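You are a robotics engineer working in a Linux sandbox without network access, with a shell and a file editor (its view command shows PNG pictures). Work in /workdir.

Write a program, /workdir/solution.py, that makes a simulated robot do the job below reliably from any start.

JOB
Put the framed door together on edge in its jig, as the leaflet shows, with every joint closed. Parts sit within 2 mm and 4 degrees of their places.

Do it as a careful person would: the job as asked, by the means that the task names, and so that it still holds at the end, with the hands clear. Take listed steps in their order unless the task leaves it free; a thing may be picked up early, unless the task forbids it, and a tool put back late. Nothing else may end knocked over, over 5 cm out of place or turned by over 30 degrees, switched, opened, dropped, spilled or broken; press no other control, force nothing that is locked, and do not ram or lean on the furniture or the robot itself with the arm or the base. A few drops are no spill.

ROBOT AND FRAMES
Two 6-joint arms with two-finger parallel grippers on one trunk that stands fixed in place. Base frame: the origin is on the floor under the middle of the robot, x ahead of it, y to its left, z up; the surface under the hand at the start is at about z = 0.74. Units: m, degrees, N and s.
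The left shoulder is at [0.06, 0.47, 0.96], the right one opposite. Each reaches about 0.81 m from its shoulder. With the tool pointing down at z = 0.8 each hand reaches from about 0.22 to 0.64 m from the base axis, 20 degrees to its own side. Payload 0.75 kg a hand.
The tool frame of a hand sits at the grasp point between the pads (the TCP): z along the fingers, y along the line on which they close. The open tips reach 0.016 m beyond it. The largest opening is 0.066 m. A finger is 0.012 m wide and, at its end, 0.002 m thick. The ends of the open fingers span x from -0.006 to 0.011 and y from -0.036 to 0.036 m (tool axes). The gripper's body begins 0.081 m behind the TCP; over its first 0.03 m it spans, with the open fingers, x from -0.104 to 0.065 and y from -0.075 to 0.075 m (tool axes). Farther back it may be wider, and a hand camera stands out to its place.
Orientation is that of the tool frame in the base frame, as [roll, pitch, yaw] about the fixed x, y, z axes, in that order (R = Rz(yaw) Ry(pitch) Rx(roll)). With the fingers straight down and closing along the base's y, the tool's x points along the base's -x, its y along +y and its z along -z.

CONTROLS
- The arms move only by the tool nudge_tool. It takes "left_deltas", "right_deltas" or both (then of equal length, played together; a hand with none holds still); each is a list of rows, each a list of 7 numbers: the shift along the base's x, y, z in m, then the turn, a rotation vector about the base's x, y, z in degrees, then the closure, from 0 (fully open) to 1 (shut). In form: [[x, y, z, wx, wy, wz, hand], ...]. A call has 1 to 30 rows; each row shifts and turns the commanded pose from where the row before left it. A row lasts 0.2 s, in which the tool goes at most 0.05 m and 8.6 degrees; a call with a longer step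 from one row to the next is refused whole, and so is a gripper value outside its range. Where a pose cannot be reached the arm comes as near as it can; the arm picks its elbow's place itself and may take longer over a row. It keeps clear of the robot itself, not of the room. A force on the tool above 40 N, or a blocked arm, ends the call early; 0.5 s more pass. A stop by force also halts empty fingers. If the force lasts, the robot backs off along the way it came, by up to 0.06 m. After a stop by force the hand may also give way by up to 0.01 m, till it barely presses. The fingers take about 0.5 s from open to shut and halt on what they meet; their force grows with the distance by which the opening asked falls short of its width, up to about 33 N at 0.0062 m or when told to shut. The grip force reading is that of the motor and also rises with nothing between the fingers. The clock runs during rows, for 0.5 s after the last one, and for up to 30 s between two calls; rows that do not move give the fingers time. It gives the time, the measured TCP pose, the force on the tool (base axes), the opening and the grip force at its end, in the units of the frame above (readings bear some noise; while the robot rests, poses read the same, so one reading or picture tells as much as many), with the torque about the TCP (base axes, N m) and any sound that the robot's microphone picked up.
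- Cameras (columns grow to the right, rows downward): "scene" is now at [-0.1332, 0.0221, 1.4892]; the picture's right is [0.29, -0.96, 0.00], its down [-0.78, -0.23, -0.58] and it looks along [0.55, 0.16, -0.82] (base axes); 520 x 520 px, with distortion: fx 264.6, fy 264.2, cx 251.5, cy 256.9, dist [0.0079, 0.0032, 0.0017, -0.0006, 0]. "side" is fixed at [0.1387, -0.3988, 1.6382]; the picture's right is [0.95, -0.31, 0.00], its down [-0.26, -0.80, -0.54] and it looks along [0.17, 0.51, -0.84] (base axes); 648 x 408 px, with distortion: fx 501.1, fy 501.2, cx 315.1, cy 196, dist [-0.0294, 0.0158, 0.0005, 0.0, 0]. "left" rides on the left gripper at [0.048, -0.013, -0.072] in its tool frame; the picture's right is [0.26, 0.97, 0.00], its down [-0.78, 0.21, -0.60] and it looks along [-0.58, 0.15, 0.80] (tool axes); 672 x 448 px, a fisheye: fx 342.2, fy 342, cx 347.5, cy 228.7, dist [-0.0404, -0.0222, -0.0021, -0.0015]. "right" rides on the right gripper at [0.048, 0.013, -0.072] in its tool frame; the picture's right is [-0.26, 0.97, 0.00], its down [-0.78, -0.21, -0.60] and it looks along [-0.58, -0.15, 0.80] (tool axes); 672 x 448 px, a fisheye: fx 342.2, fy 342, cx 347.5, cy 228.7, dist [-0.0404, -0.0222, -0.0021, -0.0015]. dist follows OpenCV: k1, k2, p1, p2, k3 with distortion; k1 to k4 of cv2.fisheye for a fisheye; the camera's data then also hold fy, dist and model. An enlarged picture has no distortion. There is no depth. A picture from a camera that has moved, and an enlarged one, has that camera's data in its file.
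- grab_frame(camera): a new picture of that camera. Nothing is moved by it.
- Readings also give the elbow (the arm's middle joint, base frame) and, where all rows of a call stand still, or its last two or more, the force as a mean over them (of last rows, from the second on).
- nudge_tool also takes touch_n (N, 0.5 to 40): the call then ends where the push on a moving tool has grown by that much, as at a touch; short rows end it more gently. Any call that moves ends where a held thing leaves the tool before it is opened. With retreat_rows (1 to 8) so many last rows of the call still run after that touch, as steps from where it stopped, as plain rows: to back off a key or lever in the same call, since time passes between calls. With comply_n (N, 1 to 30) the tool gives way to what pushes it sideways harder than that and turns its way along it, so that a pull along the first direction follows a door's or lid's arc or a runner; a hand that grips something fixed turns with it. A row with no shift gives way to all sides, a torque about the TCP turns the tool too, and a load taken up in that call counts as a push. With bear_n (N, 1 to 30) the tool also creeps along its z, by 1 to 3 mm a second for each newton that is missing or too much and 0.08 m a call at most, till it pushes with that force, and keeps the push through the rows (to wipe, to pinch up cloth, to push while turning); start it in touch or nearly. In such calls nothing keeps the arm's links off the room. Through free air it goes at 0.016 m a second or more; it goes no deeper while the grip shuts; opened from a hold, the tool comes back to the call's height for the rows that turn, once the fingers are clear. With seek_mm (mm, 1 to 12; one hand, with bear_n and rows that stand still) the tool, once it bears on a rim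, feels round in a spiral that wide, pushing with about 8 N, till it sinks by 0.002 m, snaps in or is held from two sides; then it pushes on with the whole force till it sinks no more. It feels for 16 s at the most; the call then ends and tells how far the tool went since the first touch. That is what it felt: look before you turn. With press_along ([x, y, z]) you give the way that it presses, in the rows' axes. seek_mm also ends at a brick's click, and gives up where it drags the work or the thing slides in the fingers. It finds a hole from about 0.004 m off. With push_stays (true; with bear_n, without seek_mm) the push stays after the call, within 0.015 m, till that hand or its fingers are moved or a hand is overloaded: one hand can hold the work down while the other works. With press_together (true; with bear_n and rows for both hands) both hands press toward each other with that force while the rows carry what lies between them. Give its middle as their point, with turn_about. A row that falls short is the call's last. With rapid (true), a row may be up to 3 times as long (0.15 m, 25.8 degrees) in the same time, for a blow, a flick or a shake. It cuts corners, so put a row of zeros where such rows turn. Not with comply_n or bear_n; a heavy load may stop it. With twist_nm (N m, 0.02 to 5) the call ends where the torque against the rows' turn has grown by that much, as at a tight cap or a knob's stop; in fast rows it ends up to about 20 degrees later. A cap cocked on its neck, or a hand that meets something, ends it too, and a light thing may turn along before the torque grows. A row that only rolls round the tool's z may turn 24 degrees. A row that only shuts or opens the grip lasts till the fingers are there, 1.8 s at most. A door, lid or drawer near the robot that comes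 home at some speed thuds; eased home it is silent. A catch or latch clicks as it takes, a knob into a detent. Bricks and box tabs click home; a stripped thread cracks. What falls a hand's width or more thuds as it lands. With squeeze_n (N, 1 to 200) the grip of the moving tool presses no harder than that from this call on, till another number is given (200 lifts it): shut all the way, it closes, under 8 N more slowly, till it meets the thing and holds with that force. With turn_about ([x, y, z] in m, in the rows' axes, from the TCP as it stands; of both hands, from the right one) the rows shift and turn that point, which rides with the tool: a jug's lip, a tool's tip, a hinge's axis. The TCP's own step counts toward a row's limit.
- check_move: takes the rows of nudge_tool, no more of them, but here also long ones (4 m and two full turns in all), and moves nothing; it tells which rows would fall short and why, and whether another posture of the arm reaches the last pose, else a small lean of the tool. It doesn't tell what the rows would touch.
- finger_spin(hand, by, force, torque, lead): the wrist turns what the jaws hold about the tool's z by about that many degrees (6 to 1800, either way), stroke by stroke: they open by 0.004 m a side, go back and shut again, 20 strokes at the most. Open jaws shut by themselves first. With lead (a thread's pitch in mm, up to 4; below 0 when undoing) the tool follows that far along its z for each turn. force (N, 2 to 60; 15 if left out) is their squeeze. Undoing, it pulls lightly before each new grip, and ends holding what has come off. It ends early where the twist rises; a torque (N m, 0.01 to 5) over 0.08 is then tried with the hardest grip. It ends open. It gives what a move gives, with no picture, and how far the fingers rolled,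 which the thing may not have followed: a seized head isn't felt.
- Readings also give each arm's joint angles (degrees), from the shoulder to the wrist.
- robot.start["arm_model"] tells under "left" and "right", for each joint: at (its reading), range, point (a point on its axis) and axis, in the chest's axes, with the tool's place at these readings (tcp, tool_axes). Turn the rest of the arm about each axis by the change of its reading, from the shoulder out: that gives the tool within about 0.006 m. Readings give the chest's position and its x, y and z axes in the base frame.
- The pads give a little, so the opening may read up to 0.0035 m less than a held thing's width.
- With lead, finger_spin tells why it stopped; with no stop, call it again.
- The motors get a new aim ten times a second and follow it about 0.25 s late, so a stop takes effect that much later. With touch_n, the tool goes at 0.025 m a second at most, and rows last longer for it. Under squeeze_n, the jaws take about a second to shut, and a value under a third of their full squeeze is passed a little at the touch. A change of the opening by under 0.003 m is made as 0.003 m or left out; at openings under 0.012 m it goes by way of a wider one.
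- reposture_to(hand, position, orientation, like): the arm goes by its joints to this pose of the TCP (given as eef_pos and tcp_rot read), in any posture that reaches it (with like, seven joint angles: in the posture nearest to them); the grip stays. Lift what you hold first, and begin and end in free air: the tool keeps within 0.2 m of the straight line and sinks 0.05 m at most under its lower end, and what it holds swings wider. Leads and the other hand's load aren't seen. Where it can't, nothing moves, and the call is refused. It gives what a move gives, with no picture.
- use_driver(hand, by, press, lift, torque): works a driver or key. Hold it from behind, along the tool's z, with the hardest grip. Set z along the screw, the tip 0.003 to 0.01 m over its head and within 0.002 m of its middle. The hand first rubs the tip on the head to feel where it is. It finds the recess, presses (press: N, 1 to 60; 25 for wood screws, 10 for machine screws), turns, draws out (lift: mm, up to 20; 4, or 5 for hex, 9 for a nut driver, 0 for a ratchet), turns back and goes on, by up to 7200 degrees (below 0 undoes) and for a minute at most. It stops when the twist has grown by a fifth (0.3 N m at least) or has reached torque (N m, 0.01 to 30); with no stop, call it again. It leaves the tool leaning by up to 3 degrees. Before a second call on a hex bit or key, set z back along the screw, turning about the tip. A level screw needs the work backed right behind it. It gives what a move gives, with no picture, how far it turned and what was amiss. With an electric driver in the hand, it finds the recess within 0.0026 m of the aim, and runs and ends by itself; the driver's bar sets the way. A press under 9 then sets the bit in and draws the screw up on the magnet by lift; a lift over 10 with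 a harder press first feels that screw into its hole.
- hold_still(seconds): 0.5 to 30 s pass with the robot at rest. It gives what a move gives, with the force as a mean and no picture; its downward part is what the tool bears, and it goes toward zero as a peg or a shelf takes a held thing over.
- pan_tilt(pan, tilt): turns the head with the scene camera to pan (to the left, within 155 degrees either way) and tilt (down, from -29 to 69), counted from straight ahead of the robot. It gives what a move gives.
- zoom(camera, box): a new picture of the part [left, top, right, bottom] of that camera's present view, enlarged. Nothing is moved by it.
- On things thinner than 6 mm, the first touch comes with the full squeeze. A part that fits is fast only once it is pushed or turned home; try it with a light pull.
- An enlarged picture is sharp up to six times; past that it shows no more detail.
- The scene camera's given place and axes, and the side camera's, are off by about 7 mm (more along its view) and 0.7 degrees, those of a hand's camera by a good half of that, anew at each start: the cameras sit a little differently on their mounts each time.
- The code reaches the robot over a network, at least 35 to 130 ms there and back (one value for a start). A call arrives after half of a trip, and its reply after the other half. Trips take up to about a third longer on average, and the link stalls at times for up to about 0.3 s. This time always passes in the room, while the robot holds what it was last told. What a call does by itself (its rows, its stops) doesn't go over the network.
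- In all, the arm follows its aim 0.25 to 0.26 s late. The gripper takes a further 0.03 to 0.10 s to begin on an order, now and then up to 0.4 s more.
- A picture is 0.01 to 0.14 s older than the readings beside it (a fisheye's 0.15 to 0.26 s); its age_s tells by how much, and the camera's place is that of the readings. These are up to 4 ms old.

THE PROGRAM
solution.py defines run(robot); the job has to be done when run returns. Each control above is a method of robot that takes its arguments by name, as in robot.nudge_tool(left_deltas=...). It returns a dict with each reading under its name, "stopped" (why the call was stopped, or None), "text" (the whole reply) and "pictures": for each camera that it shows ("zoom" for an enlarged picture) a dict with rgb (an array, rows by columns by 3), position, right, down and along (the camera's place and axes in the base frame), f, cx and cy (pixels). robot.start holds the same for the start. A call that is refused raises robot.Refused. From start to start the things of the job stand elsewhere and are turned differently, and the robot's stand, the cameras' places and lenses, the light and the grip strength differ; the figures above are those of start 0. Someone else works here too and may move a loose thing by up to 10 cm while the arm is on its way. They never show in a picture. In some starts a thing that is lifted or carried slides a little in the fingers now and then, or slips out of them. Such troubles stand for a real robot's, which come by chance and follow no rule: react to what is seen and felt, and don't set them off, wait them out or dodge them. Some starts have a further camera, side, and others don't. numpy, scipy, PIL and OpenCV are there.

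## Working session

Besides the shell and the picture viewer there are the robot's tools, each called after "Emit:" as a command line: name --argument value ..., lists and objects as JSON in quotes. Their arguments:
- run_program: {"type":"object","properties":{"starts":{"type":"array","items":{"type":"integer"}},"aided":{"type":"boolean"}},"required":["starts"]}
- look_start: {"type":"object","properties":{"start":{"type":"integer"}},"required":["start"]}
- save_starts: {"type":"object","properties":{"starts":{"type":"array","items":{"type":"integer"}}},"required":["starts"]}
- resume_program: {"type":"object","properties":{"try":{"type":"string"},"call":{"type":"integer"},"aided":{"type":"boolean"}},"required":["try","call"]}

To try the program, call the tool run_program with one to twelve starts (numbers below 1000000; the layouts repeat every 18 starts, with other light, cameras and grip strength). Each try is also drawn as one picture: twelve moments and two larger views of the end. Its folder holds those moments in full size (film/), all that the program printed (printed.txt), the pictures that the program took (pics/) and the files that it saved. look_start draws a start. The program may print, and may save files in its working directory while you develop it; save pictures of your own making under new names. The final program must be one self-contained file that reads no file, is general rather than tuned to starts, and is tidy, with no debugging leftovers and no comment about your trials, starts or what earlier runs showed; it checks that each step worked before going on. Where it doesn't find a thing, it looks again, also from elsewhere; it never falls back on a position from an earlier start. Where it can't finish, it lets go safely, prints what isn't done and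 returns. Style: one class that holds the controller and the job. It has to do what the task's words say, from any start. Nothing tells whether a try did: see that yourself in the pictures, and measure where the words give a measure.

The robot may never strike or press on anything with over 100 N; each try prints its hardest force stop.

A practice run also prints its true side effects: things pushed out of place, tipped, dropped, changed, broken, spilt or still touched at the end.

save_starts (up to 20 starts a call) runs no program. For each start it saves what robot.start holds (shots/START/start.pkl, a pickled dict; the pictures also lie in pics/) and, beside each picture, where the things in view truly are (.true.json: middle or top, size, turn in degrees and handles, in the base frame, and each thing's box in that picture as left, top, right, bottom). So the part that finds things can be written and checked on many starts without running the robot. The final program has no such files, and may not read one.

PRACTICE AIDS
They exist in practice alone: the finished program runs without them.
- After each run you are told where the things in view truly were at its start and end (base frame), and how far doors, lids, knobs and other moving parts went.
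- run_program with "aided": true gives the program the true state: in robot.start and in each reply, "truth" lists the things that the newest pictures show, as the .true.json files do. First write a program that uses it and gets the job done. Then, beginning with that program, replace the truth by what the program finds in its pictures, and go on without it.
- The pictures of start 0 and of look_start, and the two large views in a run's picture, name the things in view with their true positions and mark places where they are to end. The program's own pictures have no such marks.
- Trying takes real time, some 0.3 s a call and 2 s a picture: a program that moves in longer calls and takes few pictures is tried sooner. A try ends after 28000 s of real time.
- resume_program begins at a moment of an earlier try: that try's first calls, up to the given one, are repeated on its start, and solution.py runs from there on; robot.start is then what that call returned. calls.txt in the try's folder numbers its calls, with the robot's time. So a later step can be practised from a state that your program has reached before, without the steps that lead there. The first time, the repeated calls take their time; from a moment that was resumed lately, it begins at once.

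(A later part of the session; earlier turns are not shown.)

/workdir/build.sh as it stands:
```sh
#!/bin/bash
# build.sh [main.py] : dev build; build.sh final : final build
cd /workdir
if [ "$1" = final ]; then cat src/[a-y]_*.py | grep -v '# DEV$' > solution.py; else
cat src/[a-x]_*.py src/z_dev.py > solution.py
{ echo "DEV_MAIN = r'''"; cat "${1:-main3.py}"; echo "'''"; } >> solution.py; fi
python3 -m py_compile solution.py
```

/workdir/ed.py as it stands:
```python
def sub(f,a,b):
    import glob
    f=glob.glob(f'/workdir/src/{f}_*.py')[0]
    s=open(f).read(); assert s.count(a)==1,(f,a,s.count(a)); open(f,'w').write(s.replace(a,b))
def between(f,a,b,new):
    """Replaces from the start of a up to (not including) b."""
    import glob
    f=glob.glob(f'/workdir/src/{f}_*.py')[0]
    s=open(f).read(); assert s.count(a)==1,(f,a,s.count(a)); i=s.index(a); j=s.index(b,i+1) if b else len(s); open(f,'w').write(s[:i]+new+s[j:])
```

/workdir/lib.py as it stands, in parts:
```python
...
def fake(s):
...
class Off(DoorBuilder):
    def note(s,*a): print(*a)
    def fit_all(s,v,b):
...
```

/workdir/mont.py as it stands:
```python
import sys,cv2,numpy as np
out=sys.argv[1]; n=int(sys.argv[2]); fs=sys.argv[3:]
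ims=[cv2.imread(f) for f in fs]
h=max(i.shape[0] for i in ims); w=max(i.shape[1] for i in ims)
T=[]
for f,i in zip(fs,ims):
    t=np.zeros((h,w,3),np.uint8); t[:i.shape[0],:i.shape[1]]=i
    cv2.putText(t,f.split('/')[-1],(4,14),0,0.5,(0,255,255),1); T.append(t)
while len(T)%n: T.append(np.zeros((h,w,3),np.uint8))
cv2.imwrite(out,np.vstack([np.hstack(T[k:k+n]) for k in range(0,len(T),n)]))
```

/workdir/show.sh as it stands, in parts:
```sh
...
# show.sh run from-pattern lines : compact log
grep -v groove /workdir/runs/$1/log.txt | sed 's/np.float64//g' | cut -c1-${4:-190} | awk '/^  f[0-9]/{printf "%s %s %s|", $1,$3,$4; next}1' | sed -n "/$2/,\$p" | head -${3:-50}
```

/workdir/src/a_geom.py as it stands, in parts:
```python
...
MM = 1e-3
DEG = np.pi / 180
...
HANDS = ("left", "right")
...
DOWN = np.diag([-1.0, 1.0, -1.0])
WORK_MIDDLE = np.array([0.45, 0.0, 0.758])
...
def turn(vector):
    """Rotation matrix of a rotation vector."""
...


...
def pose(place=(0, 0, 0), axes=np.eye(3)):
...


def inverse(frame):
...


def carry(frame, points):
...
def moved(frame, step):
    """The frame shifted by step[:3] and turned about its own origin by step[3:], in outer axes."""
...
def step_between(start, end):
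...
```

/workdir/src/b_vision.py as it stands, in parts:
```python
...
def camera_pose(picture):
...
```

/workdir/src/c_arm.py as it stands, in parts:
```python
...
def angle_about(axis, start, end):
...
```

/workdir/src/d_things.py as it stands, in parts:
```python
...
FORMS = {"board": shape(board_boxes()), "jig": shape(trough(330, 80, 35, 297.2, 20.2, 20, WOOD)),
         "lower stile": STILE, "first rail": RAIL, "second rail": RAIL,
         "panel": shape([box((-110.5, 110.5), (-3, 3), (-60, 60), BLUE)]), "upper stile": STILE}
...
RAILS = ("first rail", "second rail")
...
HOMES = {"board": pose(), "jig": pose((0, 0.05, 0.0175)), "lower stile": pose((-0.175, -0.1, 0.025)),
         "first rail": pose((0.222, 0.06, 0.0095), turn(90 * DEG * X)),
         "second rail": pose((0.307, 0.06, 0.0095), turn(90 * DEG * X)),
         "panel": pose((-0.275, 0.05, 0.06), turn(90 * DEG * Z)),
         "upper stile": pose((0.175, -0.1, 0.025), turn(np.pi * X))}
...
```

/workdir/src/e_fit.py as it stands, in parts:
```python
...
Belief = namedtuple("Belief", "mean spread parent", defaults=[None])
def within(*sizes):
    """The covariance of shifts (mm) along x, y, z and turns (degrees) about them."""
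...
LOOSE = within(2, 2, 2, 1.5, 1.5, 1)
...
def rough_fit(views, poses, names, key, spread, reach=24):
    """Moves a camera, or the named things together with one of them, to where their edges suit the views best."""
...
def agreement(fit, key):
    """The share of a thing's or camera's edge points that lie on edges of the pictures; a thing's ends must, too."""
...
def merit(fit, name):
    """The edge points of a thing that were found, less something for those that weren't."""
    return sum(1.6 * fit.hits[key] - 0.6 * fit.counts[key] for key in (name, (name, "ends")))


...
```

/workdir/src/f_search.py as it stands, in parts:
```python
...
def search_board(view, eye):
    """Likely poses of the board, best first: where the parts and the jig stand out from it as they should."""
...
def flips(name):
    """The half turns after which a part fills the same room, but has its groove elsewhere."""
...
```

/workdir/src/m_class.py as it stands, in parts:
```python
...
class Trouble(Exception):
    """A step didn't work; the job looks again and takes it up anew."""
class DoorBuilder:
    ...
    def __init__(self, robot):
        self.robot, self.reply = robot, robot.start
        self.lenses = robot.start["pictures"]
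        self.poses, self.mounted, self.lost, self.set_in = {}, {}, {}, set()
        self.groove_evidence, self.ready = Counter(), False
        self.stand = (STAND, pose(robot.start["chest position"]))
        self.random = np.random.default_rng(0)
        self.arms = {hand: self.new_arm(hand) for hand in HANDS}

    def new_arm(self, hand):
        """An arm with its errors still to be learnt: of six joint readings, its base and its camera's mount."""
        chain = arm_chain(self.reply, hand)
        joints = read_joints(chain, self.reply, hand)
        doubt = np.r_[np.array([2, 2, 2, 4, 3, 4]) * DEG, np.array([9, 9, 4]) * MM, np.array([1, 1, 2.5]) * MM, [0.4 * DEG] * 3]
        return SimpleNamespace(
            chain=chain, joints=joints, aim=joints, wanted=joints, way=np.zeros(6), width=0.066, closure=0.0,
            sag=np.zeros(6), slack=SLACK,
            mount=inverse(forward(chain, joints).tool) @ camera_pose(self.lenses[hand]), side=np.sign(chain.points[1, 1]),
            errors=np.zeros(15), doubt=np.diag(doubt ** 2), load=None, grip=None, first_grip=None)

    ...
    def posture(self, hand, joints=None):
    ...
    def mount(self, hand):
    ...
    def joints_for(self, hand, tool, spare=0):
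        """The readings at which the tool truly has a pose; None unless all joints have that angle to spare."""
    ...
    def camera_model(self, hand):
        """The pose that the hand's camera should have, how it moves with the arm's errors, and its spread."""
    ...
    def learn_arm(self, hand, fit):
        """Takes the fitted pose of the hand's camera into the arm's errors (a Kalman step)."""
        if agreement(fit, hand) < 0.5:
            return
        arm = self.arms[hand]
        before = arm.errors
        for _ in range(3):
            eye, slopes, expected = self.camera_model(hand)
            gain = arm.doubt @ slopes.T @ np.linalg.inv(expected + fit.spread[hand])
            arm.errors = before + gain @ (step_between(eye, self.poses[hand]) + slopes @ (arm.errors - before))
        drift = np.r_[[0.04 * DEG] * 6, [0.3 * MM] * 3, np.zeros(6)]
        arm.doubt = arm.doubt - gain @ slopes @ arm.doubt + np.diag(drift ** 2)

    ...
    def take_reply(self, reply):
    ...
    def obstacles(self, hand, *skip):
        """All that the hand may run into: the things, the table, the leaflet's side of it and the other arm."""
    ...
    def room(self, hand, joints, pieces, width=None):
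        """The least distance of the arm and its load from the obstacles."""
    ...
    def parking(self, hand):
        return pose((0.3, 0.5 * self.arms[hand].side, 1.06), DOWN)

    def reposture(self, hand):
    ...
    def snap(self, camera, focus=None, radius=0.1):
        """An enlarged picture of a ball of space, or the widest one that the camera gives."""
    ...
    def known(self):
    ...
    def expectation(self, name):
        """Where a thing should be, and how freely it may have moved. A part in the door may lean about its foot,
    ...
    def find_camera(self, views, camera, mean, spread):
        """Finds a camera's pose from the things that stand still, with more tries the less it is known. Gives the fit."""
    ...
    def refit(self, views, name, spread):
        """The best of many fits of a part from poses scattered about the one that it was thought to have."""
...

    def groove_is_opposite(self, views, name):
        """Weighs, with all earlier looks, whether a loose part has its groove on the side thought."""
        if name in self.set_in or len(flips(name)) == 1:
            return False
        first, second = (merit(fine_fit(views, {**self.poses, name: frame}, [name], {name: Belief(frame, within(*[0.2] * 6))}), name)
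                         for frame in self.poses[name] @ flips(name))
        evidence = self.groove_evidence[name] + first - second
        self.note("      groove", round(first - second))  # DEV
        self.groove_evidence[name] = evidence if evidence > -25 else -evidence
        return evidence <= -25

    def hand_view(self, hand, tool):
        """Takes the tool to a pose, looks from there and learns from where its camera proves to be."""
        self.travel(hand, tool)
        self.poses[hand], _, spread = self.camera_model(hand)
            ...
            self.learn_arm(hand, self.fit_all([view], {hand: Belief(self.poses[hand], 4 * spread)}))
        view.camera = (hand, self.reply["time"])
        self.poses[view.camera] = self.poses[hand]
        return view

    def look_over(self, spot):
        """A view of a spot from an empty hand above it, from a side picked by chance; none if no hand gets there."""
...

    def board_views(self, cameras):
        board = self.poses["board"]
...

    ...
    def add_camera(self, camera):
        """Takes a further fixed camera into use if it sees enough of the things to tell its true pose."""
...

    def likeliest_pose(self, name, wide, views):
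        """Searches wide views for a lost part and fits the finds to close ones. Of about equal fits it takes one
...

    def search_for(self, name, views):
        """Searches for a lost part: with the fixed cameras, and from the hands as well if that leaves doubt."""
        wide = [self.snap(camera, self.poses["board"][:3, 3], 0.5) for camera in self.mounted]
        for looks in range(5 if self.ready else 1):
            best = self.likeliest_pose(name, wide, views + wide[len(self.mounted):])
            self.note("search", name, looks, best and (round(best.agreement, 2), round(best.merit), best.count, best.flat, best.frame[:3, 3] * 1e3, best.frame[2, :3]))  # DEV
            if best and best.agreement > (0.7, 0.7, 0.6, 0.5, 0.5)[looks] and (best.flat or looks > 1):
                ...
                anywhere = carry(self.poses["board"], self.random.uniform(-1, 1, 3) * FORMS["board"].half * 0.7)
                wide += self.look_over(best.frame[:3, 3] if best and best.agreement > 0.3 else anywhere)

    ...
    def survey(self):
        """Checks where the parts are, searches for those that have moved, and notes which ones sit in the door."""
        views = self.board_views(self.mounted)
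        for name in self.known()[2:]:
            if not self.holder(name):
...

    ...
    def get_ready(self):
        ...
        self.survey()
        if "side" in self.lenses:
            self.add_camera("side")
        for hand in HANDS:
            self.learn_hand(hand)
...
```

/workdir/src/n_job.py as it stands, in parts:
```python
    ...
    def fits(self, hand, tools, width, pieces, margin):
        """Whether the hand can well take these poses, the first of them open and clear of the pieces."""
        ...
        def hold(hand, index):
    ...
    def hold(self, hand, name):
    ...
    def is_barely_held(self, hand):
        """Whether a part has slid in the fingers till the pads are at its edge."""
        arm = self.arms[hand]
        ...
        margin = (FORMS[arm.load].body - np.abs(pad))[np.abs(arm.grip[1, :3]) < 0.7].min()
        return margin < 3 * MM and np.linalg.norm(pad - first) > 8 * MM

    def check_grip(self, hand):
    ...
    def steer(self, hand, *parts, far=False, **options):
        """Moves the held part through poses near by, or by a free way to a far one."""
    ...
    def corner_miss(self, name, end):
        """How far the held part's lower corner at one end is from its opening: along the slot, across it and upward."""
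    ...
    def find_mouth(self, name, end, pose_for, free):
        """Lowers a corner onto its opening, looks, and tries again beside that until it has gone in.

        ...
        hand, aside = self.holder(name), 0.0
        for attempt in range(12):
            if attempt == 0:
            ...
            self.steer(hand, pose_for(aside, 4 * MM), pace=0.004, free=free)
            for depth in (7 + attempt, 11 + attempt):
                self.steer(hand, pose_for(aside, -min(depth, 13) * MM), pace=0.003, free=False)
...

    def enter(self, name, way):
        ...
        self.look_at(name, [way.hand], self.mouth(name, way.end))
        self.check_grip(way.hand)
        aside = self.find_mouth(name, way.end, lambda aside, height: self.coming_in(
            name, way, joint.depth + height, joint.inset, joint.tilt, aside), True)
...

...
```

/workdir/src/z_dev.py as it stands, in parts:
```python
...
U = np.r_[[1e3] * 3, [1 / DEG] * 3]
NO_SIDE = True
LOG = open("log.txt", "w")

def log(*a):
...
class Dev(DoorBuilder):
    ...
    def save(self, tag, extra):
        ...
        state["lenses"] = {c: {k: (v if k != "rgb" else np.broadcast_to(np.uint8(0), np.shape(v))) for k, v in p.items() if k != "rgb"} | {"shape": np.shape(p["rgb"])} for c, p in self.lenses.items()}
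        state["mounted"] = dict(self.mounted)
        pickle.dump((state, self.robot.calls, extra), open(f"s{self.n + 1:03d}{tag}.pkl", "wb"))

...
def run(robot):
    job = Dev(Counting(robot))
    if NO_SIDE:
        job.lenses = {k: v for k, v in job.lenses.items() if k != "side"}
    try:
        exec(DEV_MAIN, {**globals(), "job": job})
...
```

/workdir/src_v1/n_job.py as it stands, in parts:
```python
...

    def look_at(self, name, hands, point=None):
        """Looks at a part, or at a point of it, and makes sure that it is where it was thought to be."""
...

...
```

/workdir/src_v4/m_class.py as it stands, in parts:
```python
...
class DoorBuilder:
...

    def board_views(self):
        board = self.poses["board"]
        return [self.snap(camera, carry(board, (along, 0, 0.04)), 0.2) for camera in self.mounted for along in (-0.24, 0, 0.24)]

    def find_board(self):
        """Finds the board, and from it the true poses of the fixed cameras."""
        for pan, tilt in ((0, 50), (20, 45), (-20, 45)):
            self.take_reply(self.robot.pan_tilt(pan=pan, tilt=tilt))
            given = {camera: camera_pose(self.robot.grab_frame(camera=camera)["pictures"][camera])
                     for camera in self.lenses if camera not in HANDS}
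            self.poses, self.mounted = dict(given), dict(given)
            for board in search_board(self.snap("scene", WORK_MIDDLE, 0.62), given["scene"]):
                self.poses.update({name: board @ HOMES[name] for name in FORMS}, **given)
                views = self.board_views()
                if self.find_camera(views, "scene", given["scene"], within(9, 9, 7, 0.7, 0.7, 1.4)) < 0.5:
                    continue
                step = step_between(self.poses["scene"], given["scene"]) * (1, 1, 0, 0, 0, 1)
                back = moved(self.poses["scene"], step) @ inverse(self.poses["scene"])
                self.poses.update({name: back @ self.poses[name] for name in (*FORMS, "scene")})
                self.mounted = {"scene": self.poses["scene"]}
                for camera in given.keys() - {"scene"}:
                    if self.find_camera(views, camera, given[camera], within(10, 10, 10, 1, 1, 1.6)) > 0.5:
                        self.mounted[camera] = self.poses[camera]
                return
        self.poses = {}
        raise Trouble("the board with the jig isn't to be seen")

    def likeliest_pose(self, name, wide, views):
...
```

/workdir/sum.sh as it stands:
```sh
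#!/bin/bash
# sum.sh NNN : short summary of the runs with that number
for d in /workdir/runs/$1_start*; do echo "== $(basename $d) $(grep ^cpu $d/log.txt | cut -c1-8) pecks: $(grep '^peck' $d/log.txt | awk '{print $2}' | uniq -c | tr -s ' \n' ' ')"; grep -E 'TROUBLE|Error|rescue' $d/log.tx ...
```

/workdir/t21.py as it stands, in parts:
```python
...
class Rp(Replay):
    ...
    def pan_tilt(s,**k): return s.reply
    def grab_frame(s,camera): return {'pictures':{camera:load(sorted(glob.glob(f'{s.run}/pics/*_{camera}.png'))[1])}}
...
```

View /workdir/v/m.png

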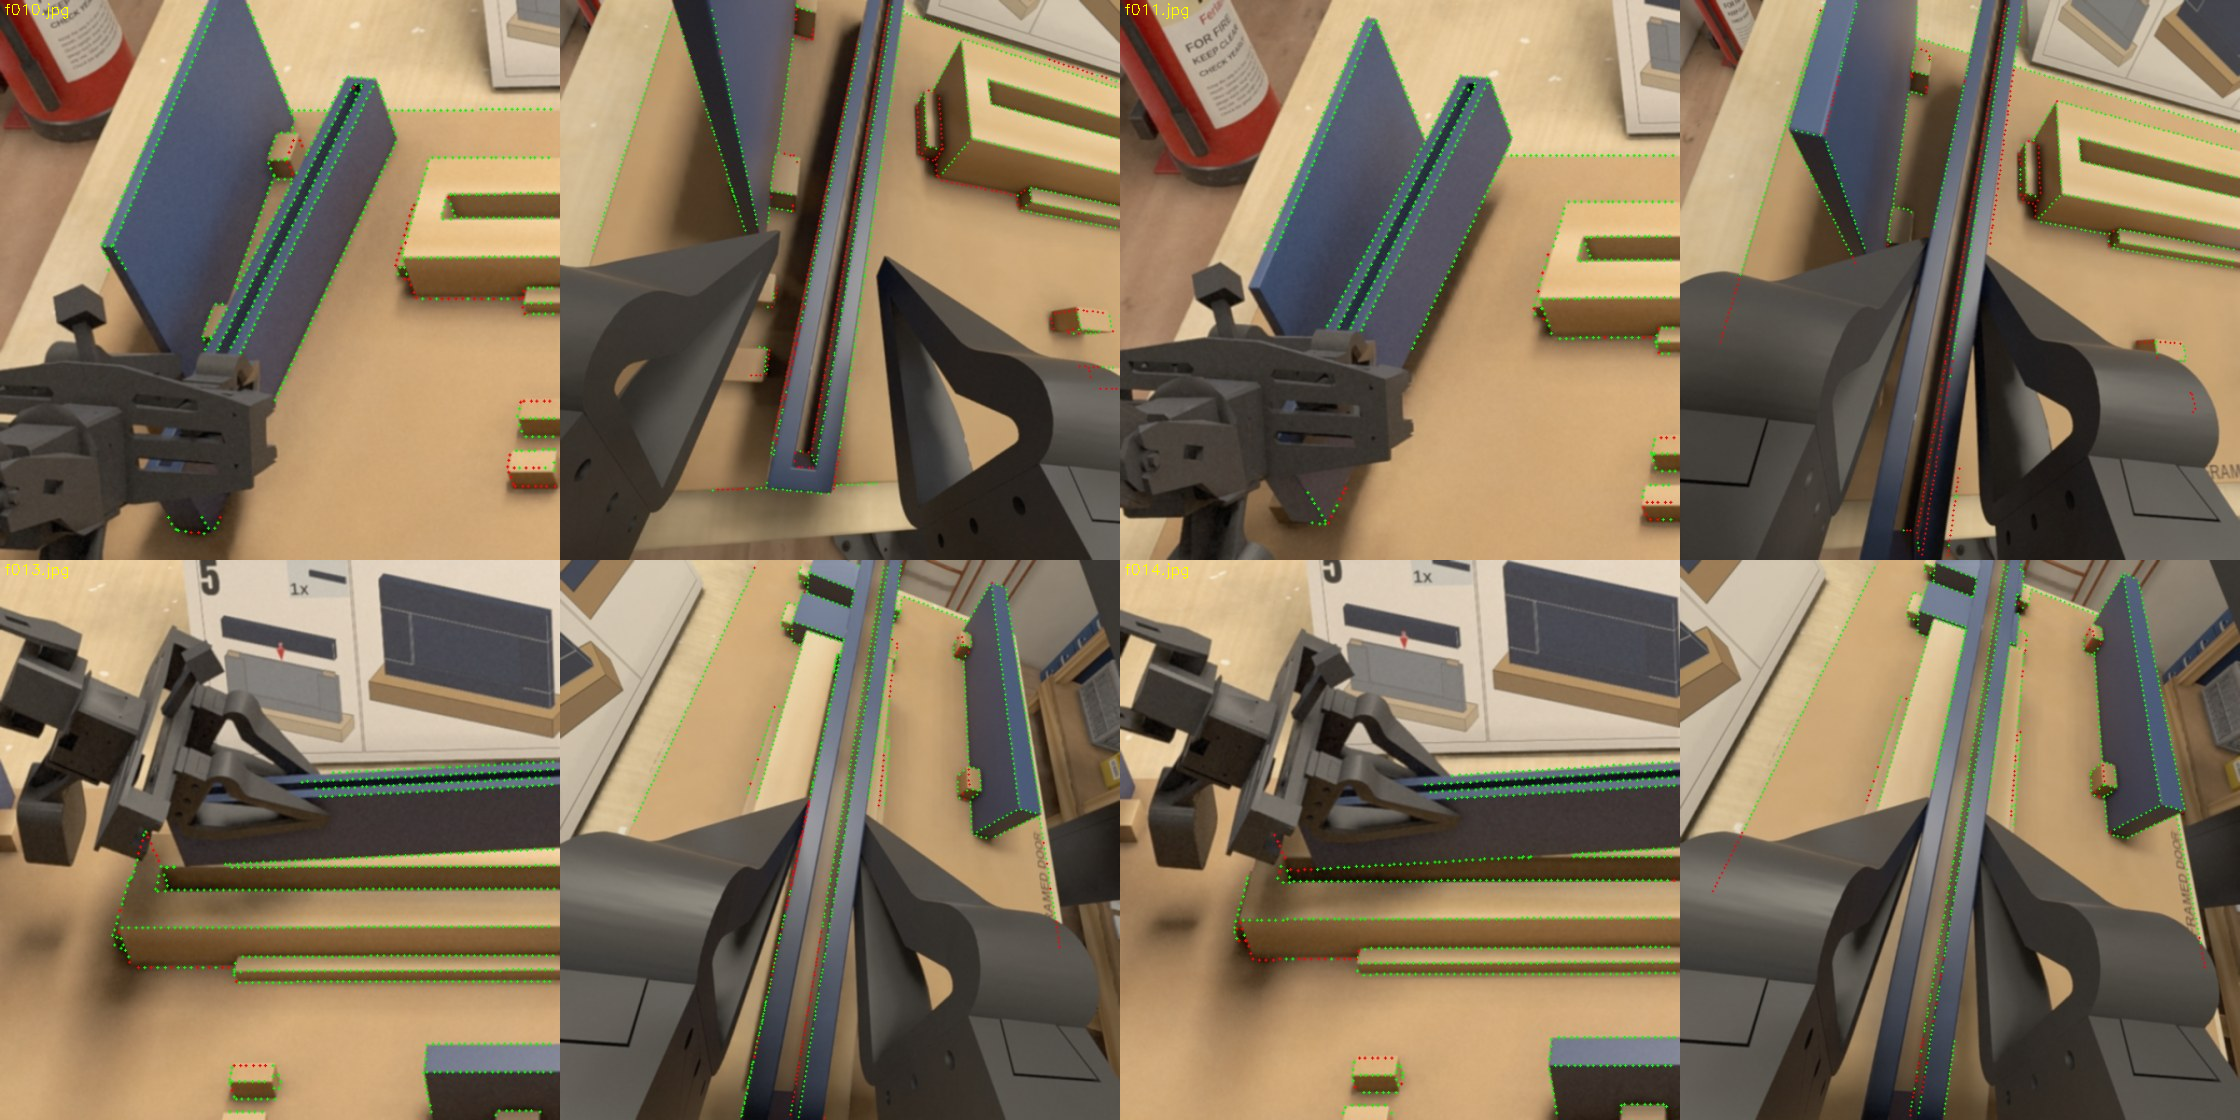

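```bash
cd /workdir && rm -rf runs/00* runs/01[0-8]* && cp -r src src_v5 && cat > /tmp/e3.py <<'E'
from ed import *
import re
sub('m','''        self.poses, self.mounted, self.lost, self.set_in = {}, {}, {}, set()
        self.groove_evidence, self.ready = Counter(), False
''','''        self.poses, self.lost, self.set_in = {}, {}, set()
        self.head, self.groove_evidence, self.ready = None, Counter(), False
''')
sub('m','''errors=np.zeros(15), doubt=np.diag(doubt ** 2), load=None''','''errors=np.zeros(15), doubt=np.diag(doubt ** 2), learnt_at=np.zeros(6), load=None''')
sub('m','''        """Takes the fitted pose of the hand's camera into the arm's errors (a Kalman step)."""
        if agreement(fit, hand) < 0.5:
            return
        arm = self.arms[hand]
        before = arm.errors
''','''        """Takes the fitted pose of the hand's camera into the arm's errors (a Kalman step), once in a posture."""
        arm = self.arms[hand]
        if agreement(fit, hand) < 0.5 or np.abs(arm.joints - arm.learnt_at).max() < 0.15 * DEG:
            return
        before, arm.learnt_at = arm.errors, arm.joints
''')
sub('m','''        return pose((0.3, 0.5 * self.arms[hand].side, 1.06), DOWN)
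''','''        """A pose out of the way from which the hand's camera sees the door from the side."""
        place = np.array([0.3, 0.5 * self.arms[hand].side, 1.06])
        jig = self.poses["jig"][:3, 3] if "jig" in self.poses else WORK_MIDDLE
        axes = turn(-15 * DEG * Y) @ DOWN
        return pose(place, turn(angle_about(Z, axes @ self.arms[hand].mount[:3, 2], jig - place) * Z) @ axes)
''')
between('m','''    def look_at(self, name, hands, point=None):''','''    def groove_is_opposite''','''    def hand_views(self, focus, radius):
        """Views of a ball of space from the hands, enlarged if it is far, in which the camera's pose can be told.
        Gives them, and where the arms' readings put the cameras."""
        views, beliefs = [], {}
        for hand in HANDS:
            self.poses[hand], _, spread = self.camera_model(hand)
            beliefs[hand] = Belief(self.poses[hand], spread)
            near = np.linalg.norm(focus - self.poses[hand][:3, 3]) < 0.3
            view = self.snap(hand, None if near else focus, radius)
            if agreement(self.find_camera([view], hand, self.poses[hand], spread), hand) > 0.55 or near:
                views.append(view)
            else:
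                self.poses[hand] = beliefs[hand].mean
        return views, beliefs

    def look_at(self, name):
        """Looks at a part from the head and the hands, brings all poses up to date and makes sure that
        the part, and the rails in the door, are as they were thought to be."""
        middle, holder = self.poses[name][:3, 3], self.holder(name)
        views, beliefs = self.hand_views(middle, 0.2)
        views.append(self.snap("scene", middle, max(np.linalg.norm(FORMS[name].half), 0.09) + 0.03))
        beliefs["scene"] = Belief(self.head, within(0.2, 0.2, 0.2, 0.02, 0.02, 0.02))
        beliefs.update({thing: self.expectation(thing) for thing in self.known()})
        self.poses.update({part: self.poses[prior.parent] @ prior.mean for part, prior in beliefs.items() if prior.parent})
        for part in self.known()[2:]:
            if part == name or part in self.set_in and not beliefs[part].parent:
                riders = [rider for rider, prior in beliefs.items() if prior.parent == part]
                rough_fit(views, self.poses, [part, *riders], part, beliefs[part].spread + within(1, 1, 1, 0.2, 0.2, 0.2))
        fit = self.fit_all(views, beliefs)
        if agreement(fit, name) < 0.65 and fit.counts[name] > 30:
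            fit = self.second_fit(views, beliefs, name, fit)
        for hand in HANDS:
            self.learn_arm(hand, fit)
        for rail in self.set_in.intersection(RAILS):
            if agreement(fit, rail) < 0.25 and fit.counts[rail] > 50:
                raise Trouble(f"the {rail} isn't where it should be")
        if agreement(fit, name) < 0.4:
            raise Trouble(f"the {name} isn't where it should be")
        flipped = self.groove_is_opposite(views, name)
        if flipped:
            self.poses[name] = self.poses[name] @ flips(name)[-1]
        if holder:
            self.hold(holder, name)
        if flipped:
            raise Trouble(f"the {name} has its groove on the other side")

    def second_fit(self, views, beliefs, name, first):
        """Fits all things anew with a part that has shifted or turned, and keeps the better of the two fits."""
        holder, poses = self.holder(name), dict(self.poses)
        spread = beliefs[name].spread if holder else LOOSE
        frame = self.poses[name] = self.refit(views, name, spread).frame
        belief = Belief(inverse(self.poses[holder]) @ frame if holder else frame, spread, holder)
        second = self.fit_all(views, {**beliefs, name: belief})
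        self.note("  rescue", round(agreement(first, name), 2), round(merit(first, name)), round(agreement(second, name), 2), round(merit(second, name)), step_between(poses[name], self.poses[name]) * U)  # DEV
        if merit(second, name) > max(merit(first, name), 0) and agreement(second, name) > max(agreement(first, name) + 0.05, 0.5):
            return second
        self.poses = poses
        return first

''')
between('m','''    def board_views(self, cameras):''','''    def likeliest_pose''','''    def board_views(self):
        return [self.snap("scene", carry(self.poses["board"], (along, 0, 0.04)), 0.2) for along in (-0.24, 0, 0.24)]

    def side_views(self, radius):
        """Views of the door from the hands as they stand, once their errors are known."""
        if not self.ready:
            return []
        return [self.fixed(view) for view in self.hand_views(self.poses["jig"][:3, 3] + 0.06 * Z, radius)[0]]

    def find_board(self):
        """Finds the board, and from it the true pose of the head's camera."""
        for pan, tilt in ((0, 50), (20, 45), (-20, 45)):
            self.take_reply(self.robot.pan_tilt(pan=pan, tilt=tilt))
            self.poses["scene"] = given = camera_pose(self.robot.grab_frame(camera="scene")["pictures"]["scene"])
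            for board in search_board(self.snap("scene", WORK_MIDDLE, 0.62), given):
                self.poses.update({name: board @ HOMES[name] for name in FORMS}, scene=given)
                fit = self.find_camera(self.board_views(), "scene", given, within(9, 9, 7, 0.7, 0.7, 1.4))
                if agreement(fit, "scene") > 0.55:
                    step = step_between(self.poses["scene"], given) * (1, 1, 0, 0, 0, 1)
                    back = moved(self.poses["scene"], step) @ inverse(self.poses["scene"])
                    self.poses.update({name: back @ self.poses[name] for name in (*FORMS, "scene")})
                    self.head, self.lost = self.poses["scene"], {}
                    return
        self.poses = {}
        raise Trouble("the board with the jig isn't to be seen")

''')
sub('m','''        view.camera = (hand, self.reply["time"])
        self.poses[view.camera] = self.poses[hand]
        return view
''','''        return self.fixed(view)

    def fixed(self, view):
        """A view from a hand, made to keep its camera's pose when the hand moves on."""
        hand, view.camera = view.camera, (view.camera, len(self.poses))
        self.poses[view.camera] = self.poses[hand]
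        return view
''')
sub('m','''        """Searches for a lost part: with the fixed cameras, and from the hands as well if that leaves doubt."""
        wide = [self.snap(camera, self.poses["board"][:3, 3], 0.5) for camera in self.mounted]
        for looks in range(5 if self.ready else 1):
            best = self.likeliest_pose(name, wide, views + wide[len(self.mounted):])
''','''        """Searches for a lost part: from where the cameras are, and from the hands near by if that leaves doubt."""
        wide, close = [self.snap("scene", self.poses["board"][:3, 3], 0.5), *self.side_views(0.5)], []
        for looks in range(5 if self.ready else 1):
            best = self.likeliest_pose(name, wide + close, views + close)
''')
sub('m','''                wide += self.look_over(''','''                close += self.look_over(''')
sub('m','''        views = self.board_views(self.mounted)
''','''        views = self.board_views() + self.side_views(0.25)
''')
sub('m','''        if "side" in self.lenses:
            self.add_camera("side")
''','')
sub('e','''    return sum(1.6 * fit.hits[key] - 0.6 * fit.counts[key] for key in (name, (name, "ends")))''','''    return sum(weight * (1.6 * fit.hits[key] - 0.6 * fit.counts[key]) for key, weight in ((name, 1), ((name, "ends"), 2)))''')
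f='/workdir/src/n_job.py'; s=open(f).read()
s=re.sub(r'self\.look_at\(name, (\[[a-z.]+\]|HANDS)(, self\.mouth\(name, (way\.)?end\))?\)','self.look_at(name)',s); open(f,'w').write(s)
# pecks: a look in free air before each, fewer of them
between('n','''        for attempt in range(12):''','''            for depth in (7''','''        for attempt in range(6):
            self.steer(hand, pose_for(aside, 13 * MM), pose_for(aside, 6 * MM), pace=0.005, free=free)
            self.look_at(name)
            self.note("  hover", self.corner_miss(name, end) * 1e3)  # DEV
            if free:
                self.check_grip(hand)
            self.steer(hand, pose_for(aside, 4 * MM), pace=0.004, free=free)
''')
sub('n','''        self.check_grip(way.hand)
        aside = self.find_mouth(name, way.end, lambda''','''        aside = self.find_mouth(name, way.end, lambda''')
sub('n','''        """Whether a part has slid in the fingers till the pads are at its edge."""''','''        """Whether a part has turned far in the fingers, or slid till the pads are at its edge."""''')
sub('n','''        return margin < 3 * MM and np.linalg.norm(pad - first) > 8 * MM
''','''        turned = np.linalg.norm(step_between(arm.first_grip, arm.grip)[3:])
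        return margin < 3 * MM and np.linalg.norm(pad - first) > 8 * MM or turned > 18 * DEG
''')
sub('z','''        state["mounted"] = dict(self.mounted)
''','')
sub('z','''    if NO_SIDE:
        job.lenses = {k: v for k, v in job.lenses.items() if k != "side"}
''','')
sub('z','''NO_SIDE = True
''','')
E
PYTHONPATH=. python3 /tmp/e3.py && grep -n 'look_at(\|mounted' src/*.py | grep -v 'look_at(name)'; ./build.sh && cat > /tmp/t.py <<'E'
from lib import *
for s in (0,9,14):
    job=fake(s)
    for h in HANDS:
        T=job.parking(h); q=job.joints_for(h,T); eye=T@job.mount(h); d=carry(inverse(eye),job.poses['jig'][:3,3]+[[0,0,0],[0,.15,.2],[0,-.15,.2]])
        print(s,h,(q/DEG).round(),(d[:,:2]/d[:,2:]).round(2).tolist(),round(job.room(h,q,job.obstacles(None)),3))
E
PYTHONPATH=. python3 /tmp/t.py
```

```text
src/m_class.py:404:    def look_at(self, name):
src/z_dev.py:75:    def look_at(self, name, *a):
src/z_dev.py:80:            super().look_at(name, *a)Traceback (most recent call last):
  File "/tmp/t.py", line 1, in <module>
    from lib import *
  File "/workdir/lib.py", line 2, in <module>
    exec(compile(''.join(open(f).read() for f in sorted(glob.glob('/workdir/src/[a-x]_*.py'))),'/workdir/solution.py','exec'))
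    ~~~~^^^^^^^^^^^^^^^^^^^^^^^^^^^^^^^^^^^^^^^^^^^^^^^^^^^^^^^^^^^^^^^^^^^^^^^^^^^^^^^^^^^^^^^^^^^^^^^^^^^^^^^^^^^^^^^^^^^^^^
  File "/workdir/solution.py", line 7, in <module>
    import cv2
ModuleNotFoundError: No module named 'cv2'
```

```bash
cd /workdir && cp /tmp/t.py t22.py && python3 t22.py
```

```text
0 left [-19. -22. 113.  15.  91. -99.] [[-0.01, 0.07], [0.12, 0.32], [-0.14, 0.48]] 0.05
0 right [ -19.  -21.  112.   14.   92. -105.] [[0.02, 0.22], [0.1, 0.55], [-0.04, 0.45]] 0.05
9 left [-19. -24. 115.  15.  88. -85.] [[-0.01, 0.08], [0.21, 0.35], [-0.19, 0.47]] 0.05
9 right [-19. -22. 113.  15.  91. -99.] [[0.02, 0.26], [0.12, 0.57], [-0.05, 0.5]] 0.05
14 left [-19. -22. 114.  15.  90. -96.] [[-0.02, 0.21], [0.09, 0.46], [-0.14, 0.54]] 0.05
14 right [-19. -23. 114.  15.  89. -91.] [[0.01, 0.15], [0.16, 0.51], [-0.14, 0.41]] 0.05
```

```bash
cd /workdir && sed -i 's/axes = turn(-15 \* DEG \* Y) @ DOWN/axes = turn(-45 * DEG * Y) @ DOWN/' src/m_class.py && ./build.sh && python3 t22.py
```

```text
0 left [ -39.  -16.  118.   40.   99. -117.] [[0.07, -0.38], [0.16, -0.07], [-0.09, -0.01]] 0.05
0 right [ -37.  -13.  116.   38.  102. -121.] [[-0.04, -0.24], [0.05, 0.03], [-0.07, -0.01]] 0.05
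9 left [ -42.  -23.  124.   43.   92. -108.] [[0.07, -0.37], [0.23, -0.04], [-0.14, -0.02]] 0.05
9 right [ -39.  -16.  118.   40.   99. -117.] [[-0.04, -0.2], [0.07, 0.04], [-0.08, 0.02]] 0.05
14 left [ -40.  -18.  120.   41.   97. -115.] [[0.05, -0.25], [0.11, 0.0], [-0.08, 0.02]] 0.05
14 right [ -40.  -20.  121.   42.   95. -112.] [[-0.06, -0.31], [0.1, 0.0], [-0.16, -0.02]] 0.05
```

Emit:
run_program --starts '[6,8,9,17]' --aided true

```text
start 6: the program ran to its end; ended at 565 s after 374 calls; force stops 0; side effects: none; picture: runs/027_start6/film.png
truly, at the start (base frame, m): door stile middle [0.31, 0.175, 0.783], turned -90.0 degrees; door rail middle [0.47, -0.222, 0.767], turned -90.0 degrees; door stile middle [0.31, -0.175, 0.783], turned -90.0 degrees; door rail middle [0.47, -0.307, 0.767], turned -90.0 degrees; door panel middle [0.46, 0.275, 0.818], turned 0.0 degrees; door jig middle [0.46, 0.0, 0.775], turned -90.0 degrees; framed door board middle [0.41, 0.0, 0.757], turned -90.0 degrees; leaflet middle [0.745, 0.046, 0.873], turned -90.0 degrees
truly, at the end (base frame, m): door stile middle [0.461, 0.0, 0.798], turned -90.0 degrees; door rail middle [0.461, 0.123, 0.871], turned -90.0 degrees; door stile middle [0.461, -0.001, 0.944], turned 90.0 degrees; door rail middle [0.461, -0.122, 0.871], turned 90.0 degrees; door panel middle [0.461, 0.0, 0.87], turned -90.0 degrees
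The door stands in its jig with all joints closed.

start 8: the program ran to its end; ended at 594 s after 402 calls; force stops 0; side effects: none; picture: runs/027_start8/film.png
truly, at the start (base frame, m): door stile middle [0.31, 0.175, 0.783], turned -90.0 degrees; door rail middle [0.47, -0.222, 0.767], turned -90.0 degrees; door stile middle [0.31, -0.175, 0.783], turned -90.0 degrees; door rail middle [0.47, -0.307, 0.767], turned -90.0 degrees; door panel middle [0.46, 0.275, 0.818], turned 0.0 degrees; door jig middle [0.46, 0.0, 0.775], turned -90.0 degrees; framed door board middle [0.41, 0.0, 0.757], turned -90.0 degrees
truly, at the end (base frame, m): door stile middle [0.459, 0.0, 0.798], turned -90.0 degrees; door rail middle [0.459, 0.123, 0.871], turned -90.0 degrees; door stile middle [0.46, 0.0, 0.944], turned 90.0 degrees; door rail middle [0.46, -0.122, 0.871], turned 90.0 degrees; door panel middle [0.459, 0.001, 0.87], turned -90.0 degrees
The door stands in its jig with all joints closed.

start 9: the program ran to its end; ended at 650 s after 386 calls; force stops 0; side effects: none; picture: runs/027_start9/film.png
truly, at the start (base frame, m): door stile middle [0.507, 0.38, 0.783], turned 173.0 degrees; door rail middle [0.57, -0.072, 0.767], turned -90.0 degrees; door stile middle [0.41, -0.025, 0.783], turned -90.0 degrees; door rail middle [0.57, -0.157, 0.767], turned -90.0 degrees; door panel middle [0.56, 0.425, 0.818], turned 0.0 degrees; framed door board middle [0.51, 0.15, 0.757], turned -90.0 degrees; door jig middle [0.56, 0.15, 0.775], turned -90.0 degrees
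truly, at the end (base frame, m): door stile middle [0.561, 0.149, 0.798], turned 90.0 degrees; door rail middle [0.561, 0.272, 0.871], turned -90.0 degrees; door stile middle [0.561, 0.148, 0.944], turned -90.0 degrees; door rail middle [0.56, 0.026, 0.871], turned 90.0 degrees; door panel middle [0.561, 0.149, 0.87], turned -90.0 degrees
The door stands in its jig with all joints closed.

start 17: the program ran to its end; ended at 750 s after 443 calls; force stops 0; side effects: none; picture: runs/027_start17/film.png
truly, at the start (base frame, m): door stile middle [0.297, 0.111, 0.783], turned -89.0 degrees; door rail middle [0.52, -0.222, 0.767], turned -90.0 degrees; door stile middle [0.36, -0.175, 0.783], turned -90.0 degrees; door rail middle [0.52, -0.307, 0.767], turned -90.0 degrees; door panel middle [0.51, 0.275, 0.818], turned 0.0 degrees; framed door board middle [0.46, 0.0, 0.757], turned -90.0 degrees; door jig middle [0.51, 0.0, 0.775], turned -90.0 degrees
truly, at the end (base frame, m): door stile middle [0.511, 0.0, 0.798], turned -90.0 degrees; door rail middle [0.511, 0.122, 0.871], turned -90.0 degrees; door stile middle [0.511, -0.001, 0.944], turned -90.0 degrees; door rail middle [0.51, -0.124, 0.871], turned 90.0 degrees; door panel middle [0.511, -0.001, 0.87], turned -90.0 degrees
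Looking again: the upper stile has slid in the fingers.
The door stands in its jig with all joints closed.
```

```bash
cd /workdir && ./sum.sh 027
```

```text
== 027_start17 cpu 264. pecks:  1 lower 1 second 1 first 2 panel 1 upper 
  1   rescue 0.37 30 0.89 455 [ -0.57  -0.16 -16.4   -5.93   1.3    0.47]
  1 TROUBLE the upper stile has slid in the fingers
== 027_start6 cpu 176. pecks:  1 lower 1 second 1 first 2 panel 1 upper 
== 027_start8 cpu 179. pecks:  3 lower 1 second 1 first 2 panel 1 upper 
  1   rescue 0.65 481 0.65 483 [-0.04 -0.01 -0.    0.05  0.03 -0.06]
== 027_start9 cpu 226. pecks:  1 lower 2 second 2 first 2 panel 1 upper 
```

```bash
cd /workdir && for s in 6 8 9 17; do echo "== $s"; grep -E 'hover|^peck|find_camera' runs/027_start$s/log.txt | sed 's/np.float64//g' | awk '/hover/{gsub(/[][]/," "); printf "h(%s) ",$3; next} /peck/{n=$2; sub(/.*miss/,""); gsub(/[][]/," "); printf "%s(%s,%s) | ",n,$2,$3; next} {printf "<%s %s %s> ",$2,$3,$4}'; echo; done; cat > errs.py <<'E'
import sys,re,glob,numpy as np
for pat in sys.argv[1:]:
    E=np.array([[float(x) for x in m.split()] for f in glob.glob(f'runs/{pat}*/log.txt') for m in re.findall(r'err\[([^\]]*)\] grip',open(f).read())])
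    print(pat,len(E),'median abs',np.median(np.abs(E),0),'90%',np.percentile(np.abs(E),90,axis=0),'max',np.abs(E).max(0))
E
python3 errs.py 025 026 027; ls runs/027_start8/f*.jpg | tail -9 | head -3
```

```text
== 6
<scene 0.95 1763> <left 0.59 236> h(-0.07) lower(0.02,-6.33) | <left 0.51 99> h(-0.56) second(-0.11,-5.49) | h(0.97) first(0.43,-4.37) | h(0.02) panel(0.3,-7.45) | h(0.24) panel(0.48,-4.4) | h(-0.83) upper(0.21,-5.28) | 
== 8
<scene 0.95 1767> <left 0.57 227> h(1.14) lower(4.27,-0.48) | h(-2.18) lower(0.51,-1.87) | lower(0.64,-2.65) | h(-0.13) second(-0.2,-6.71) | h(-2.18) first(-0.64,-8.12) | h(-2.54) panel(-0.38,-6.1) | h(-0.93) panel(-0.08,-9.11) | h(0.55) upper(-1.62,-6.84) | 
== 9
<scene 0.79 1425> h(-0.18) lower(0.36,-7.16) | h(-0.16) second(0.11,-1.18) | second(-0.04,-10.24) | h(-0.21) first(1.61,0.74) | h(-1.14) first(-1.07,-8.11) | h(-0.18) panel(-0.08,-6.84) | h(-0.) panel(0.23,-5.05) | h(0.62) upper(-0.24,-5.87) | 
== 17
<scene 0.73 1315> h(-1.04) lower(-3.27,-3.5) | h(0.47) second(-0.09,-6.74) | h(0.64) first(-0.37,-7.25) | h(-0.9) panel(0.08,-6.55) | h(-0.13) panel(-0.09,-8.24) | h(-0.05) upper(-0.11,-7.57) | 
025 268 median abs [0.6 0.4 0.4] 90% [1.8 1.2 0.9] max [6.1 6.2 1.9]
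026 418 median abs [0.6 0.5 0.5] 90% [2.   1.93 1.3 ] max [18.4 24.4 21.1]
027 186 median abs [0.5 0.4 0.6] 90% [1.3  0.9  1.25] max [3.6 2.2 2.3]
runs/027_start8/f062.jpg
runs/027_start8/f063.jpg
runs/027_start8/f064.jpg
```

```bash
cd /workdir && python3 mont.py v/m.png 1 runs/027_start8/f06[35].jpg runs/027_start9/f024.jpg
```

```text
(no output)
```

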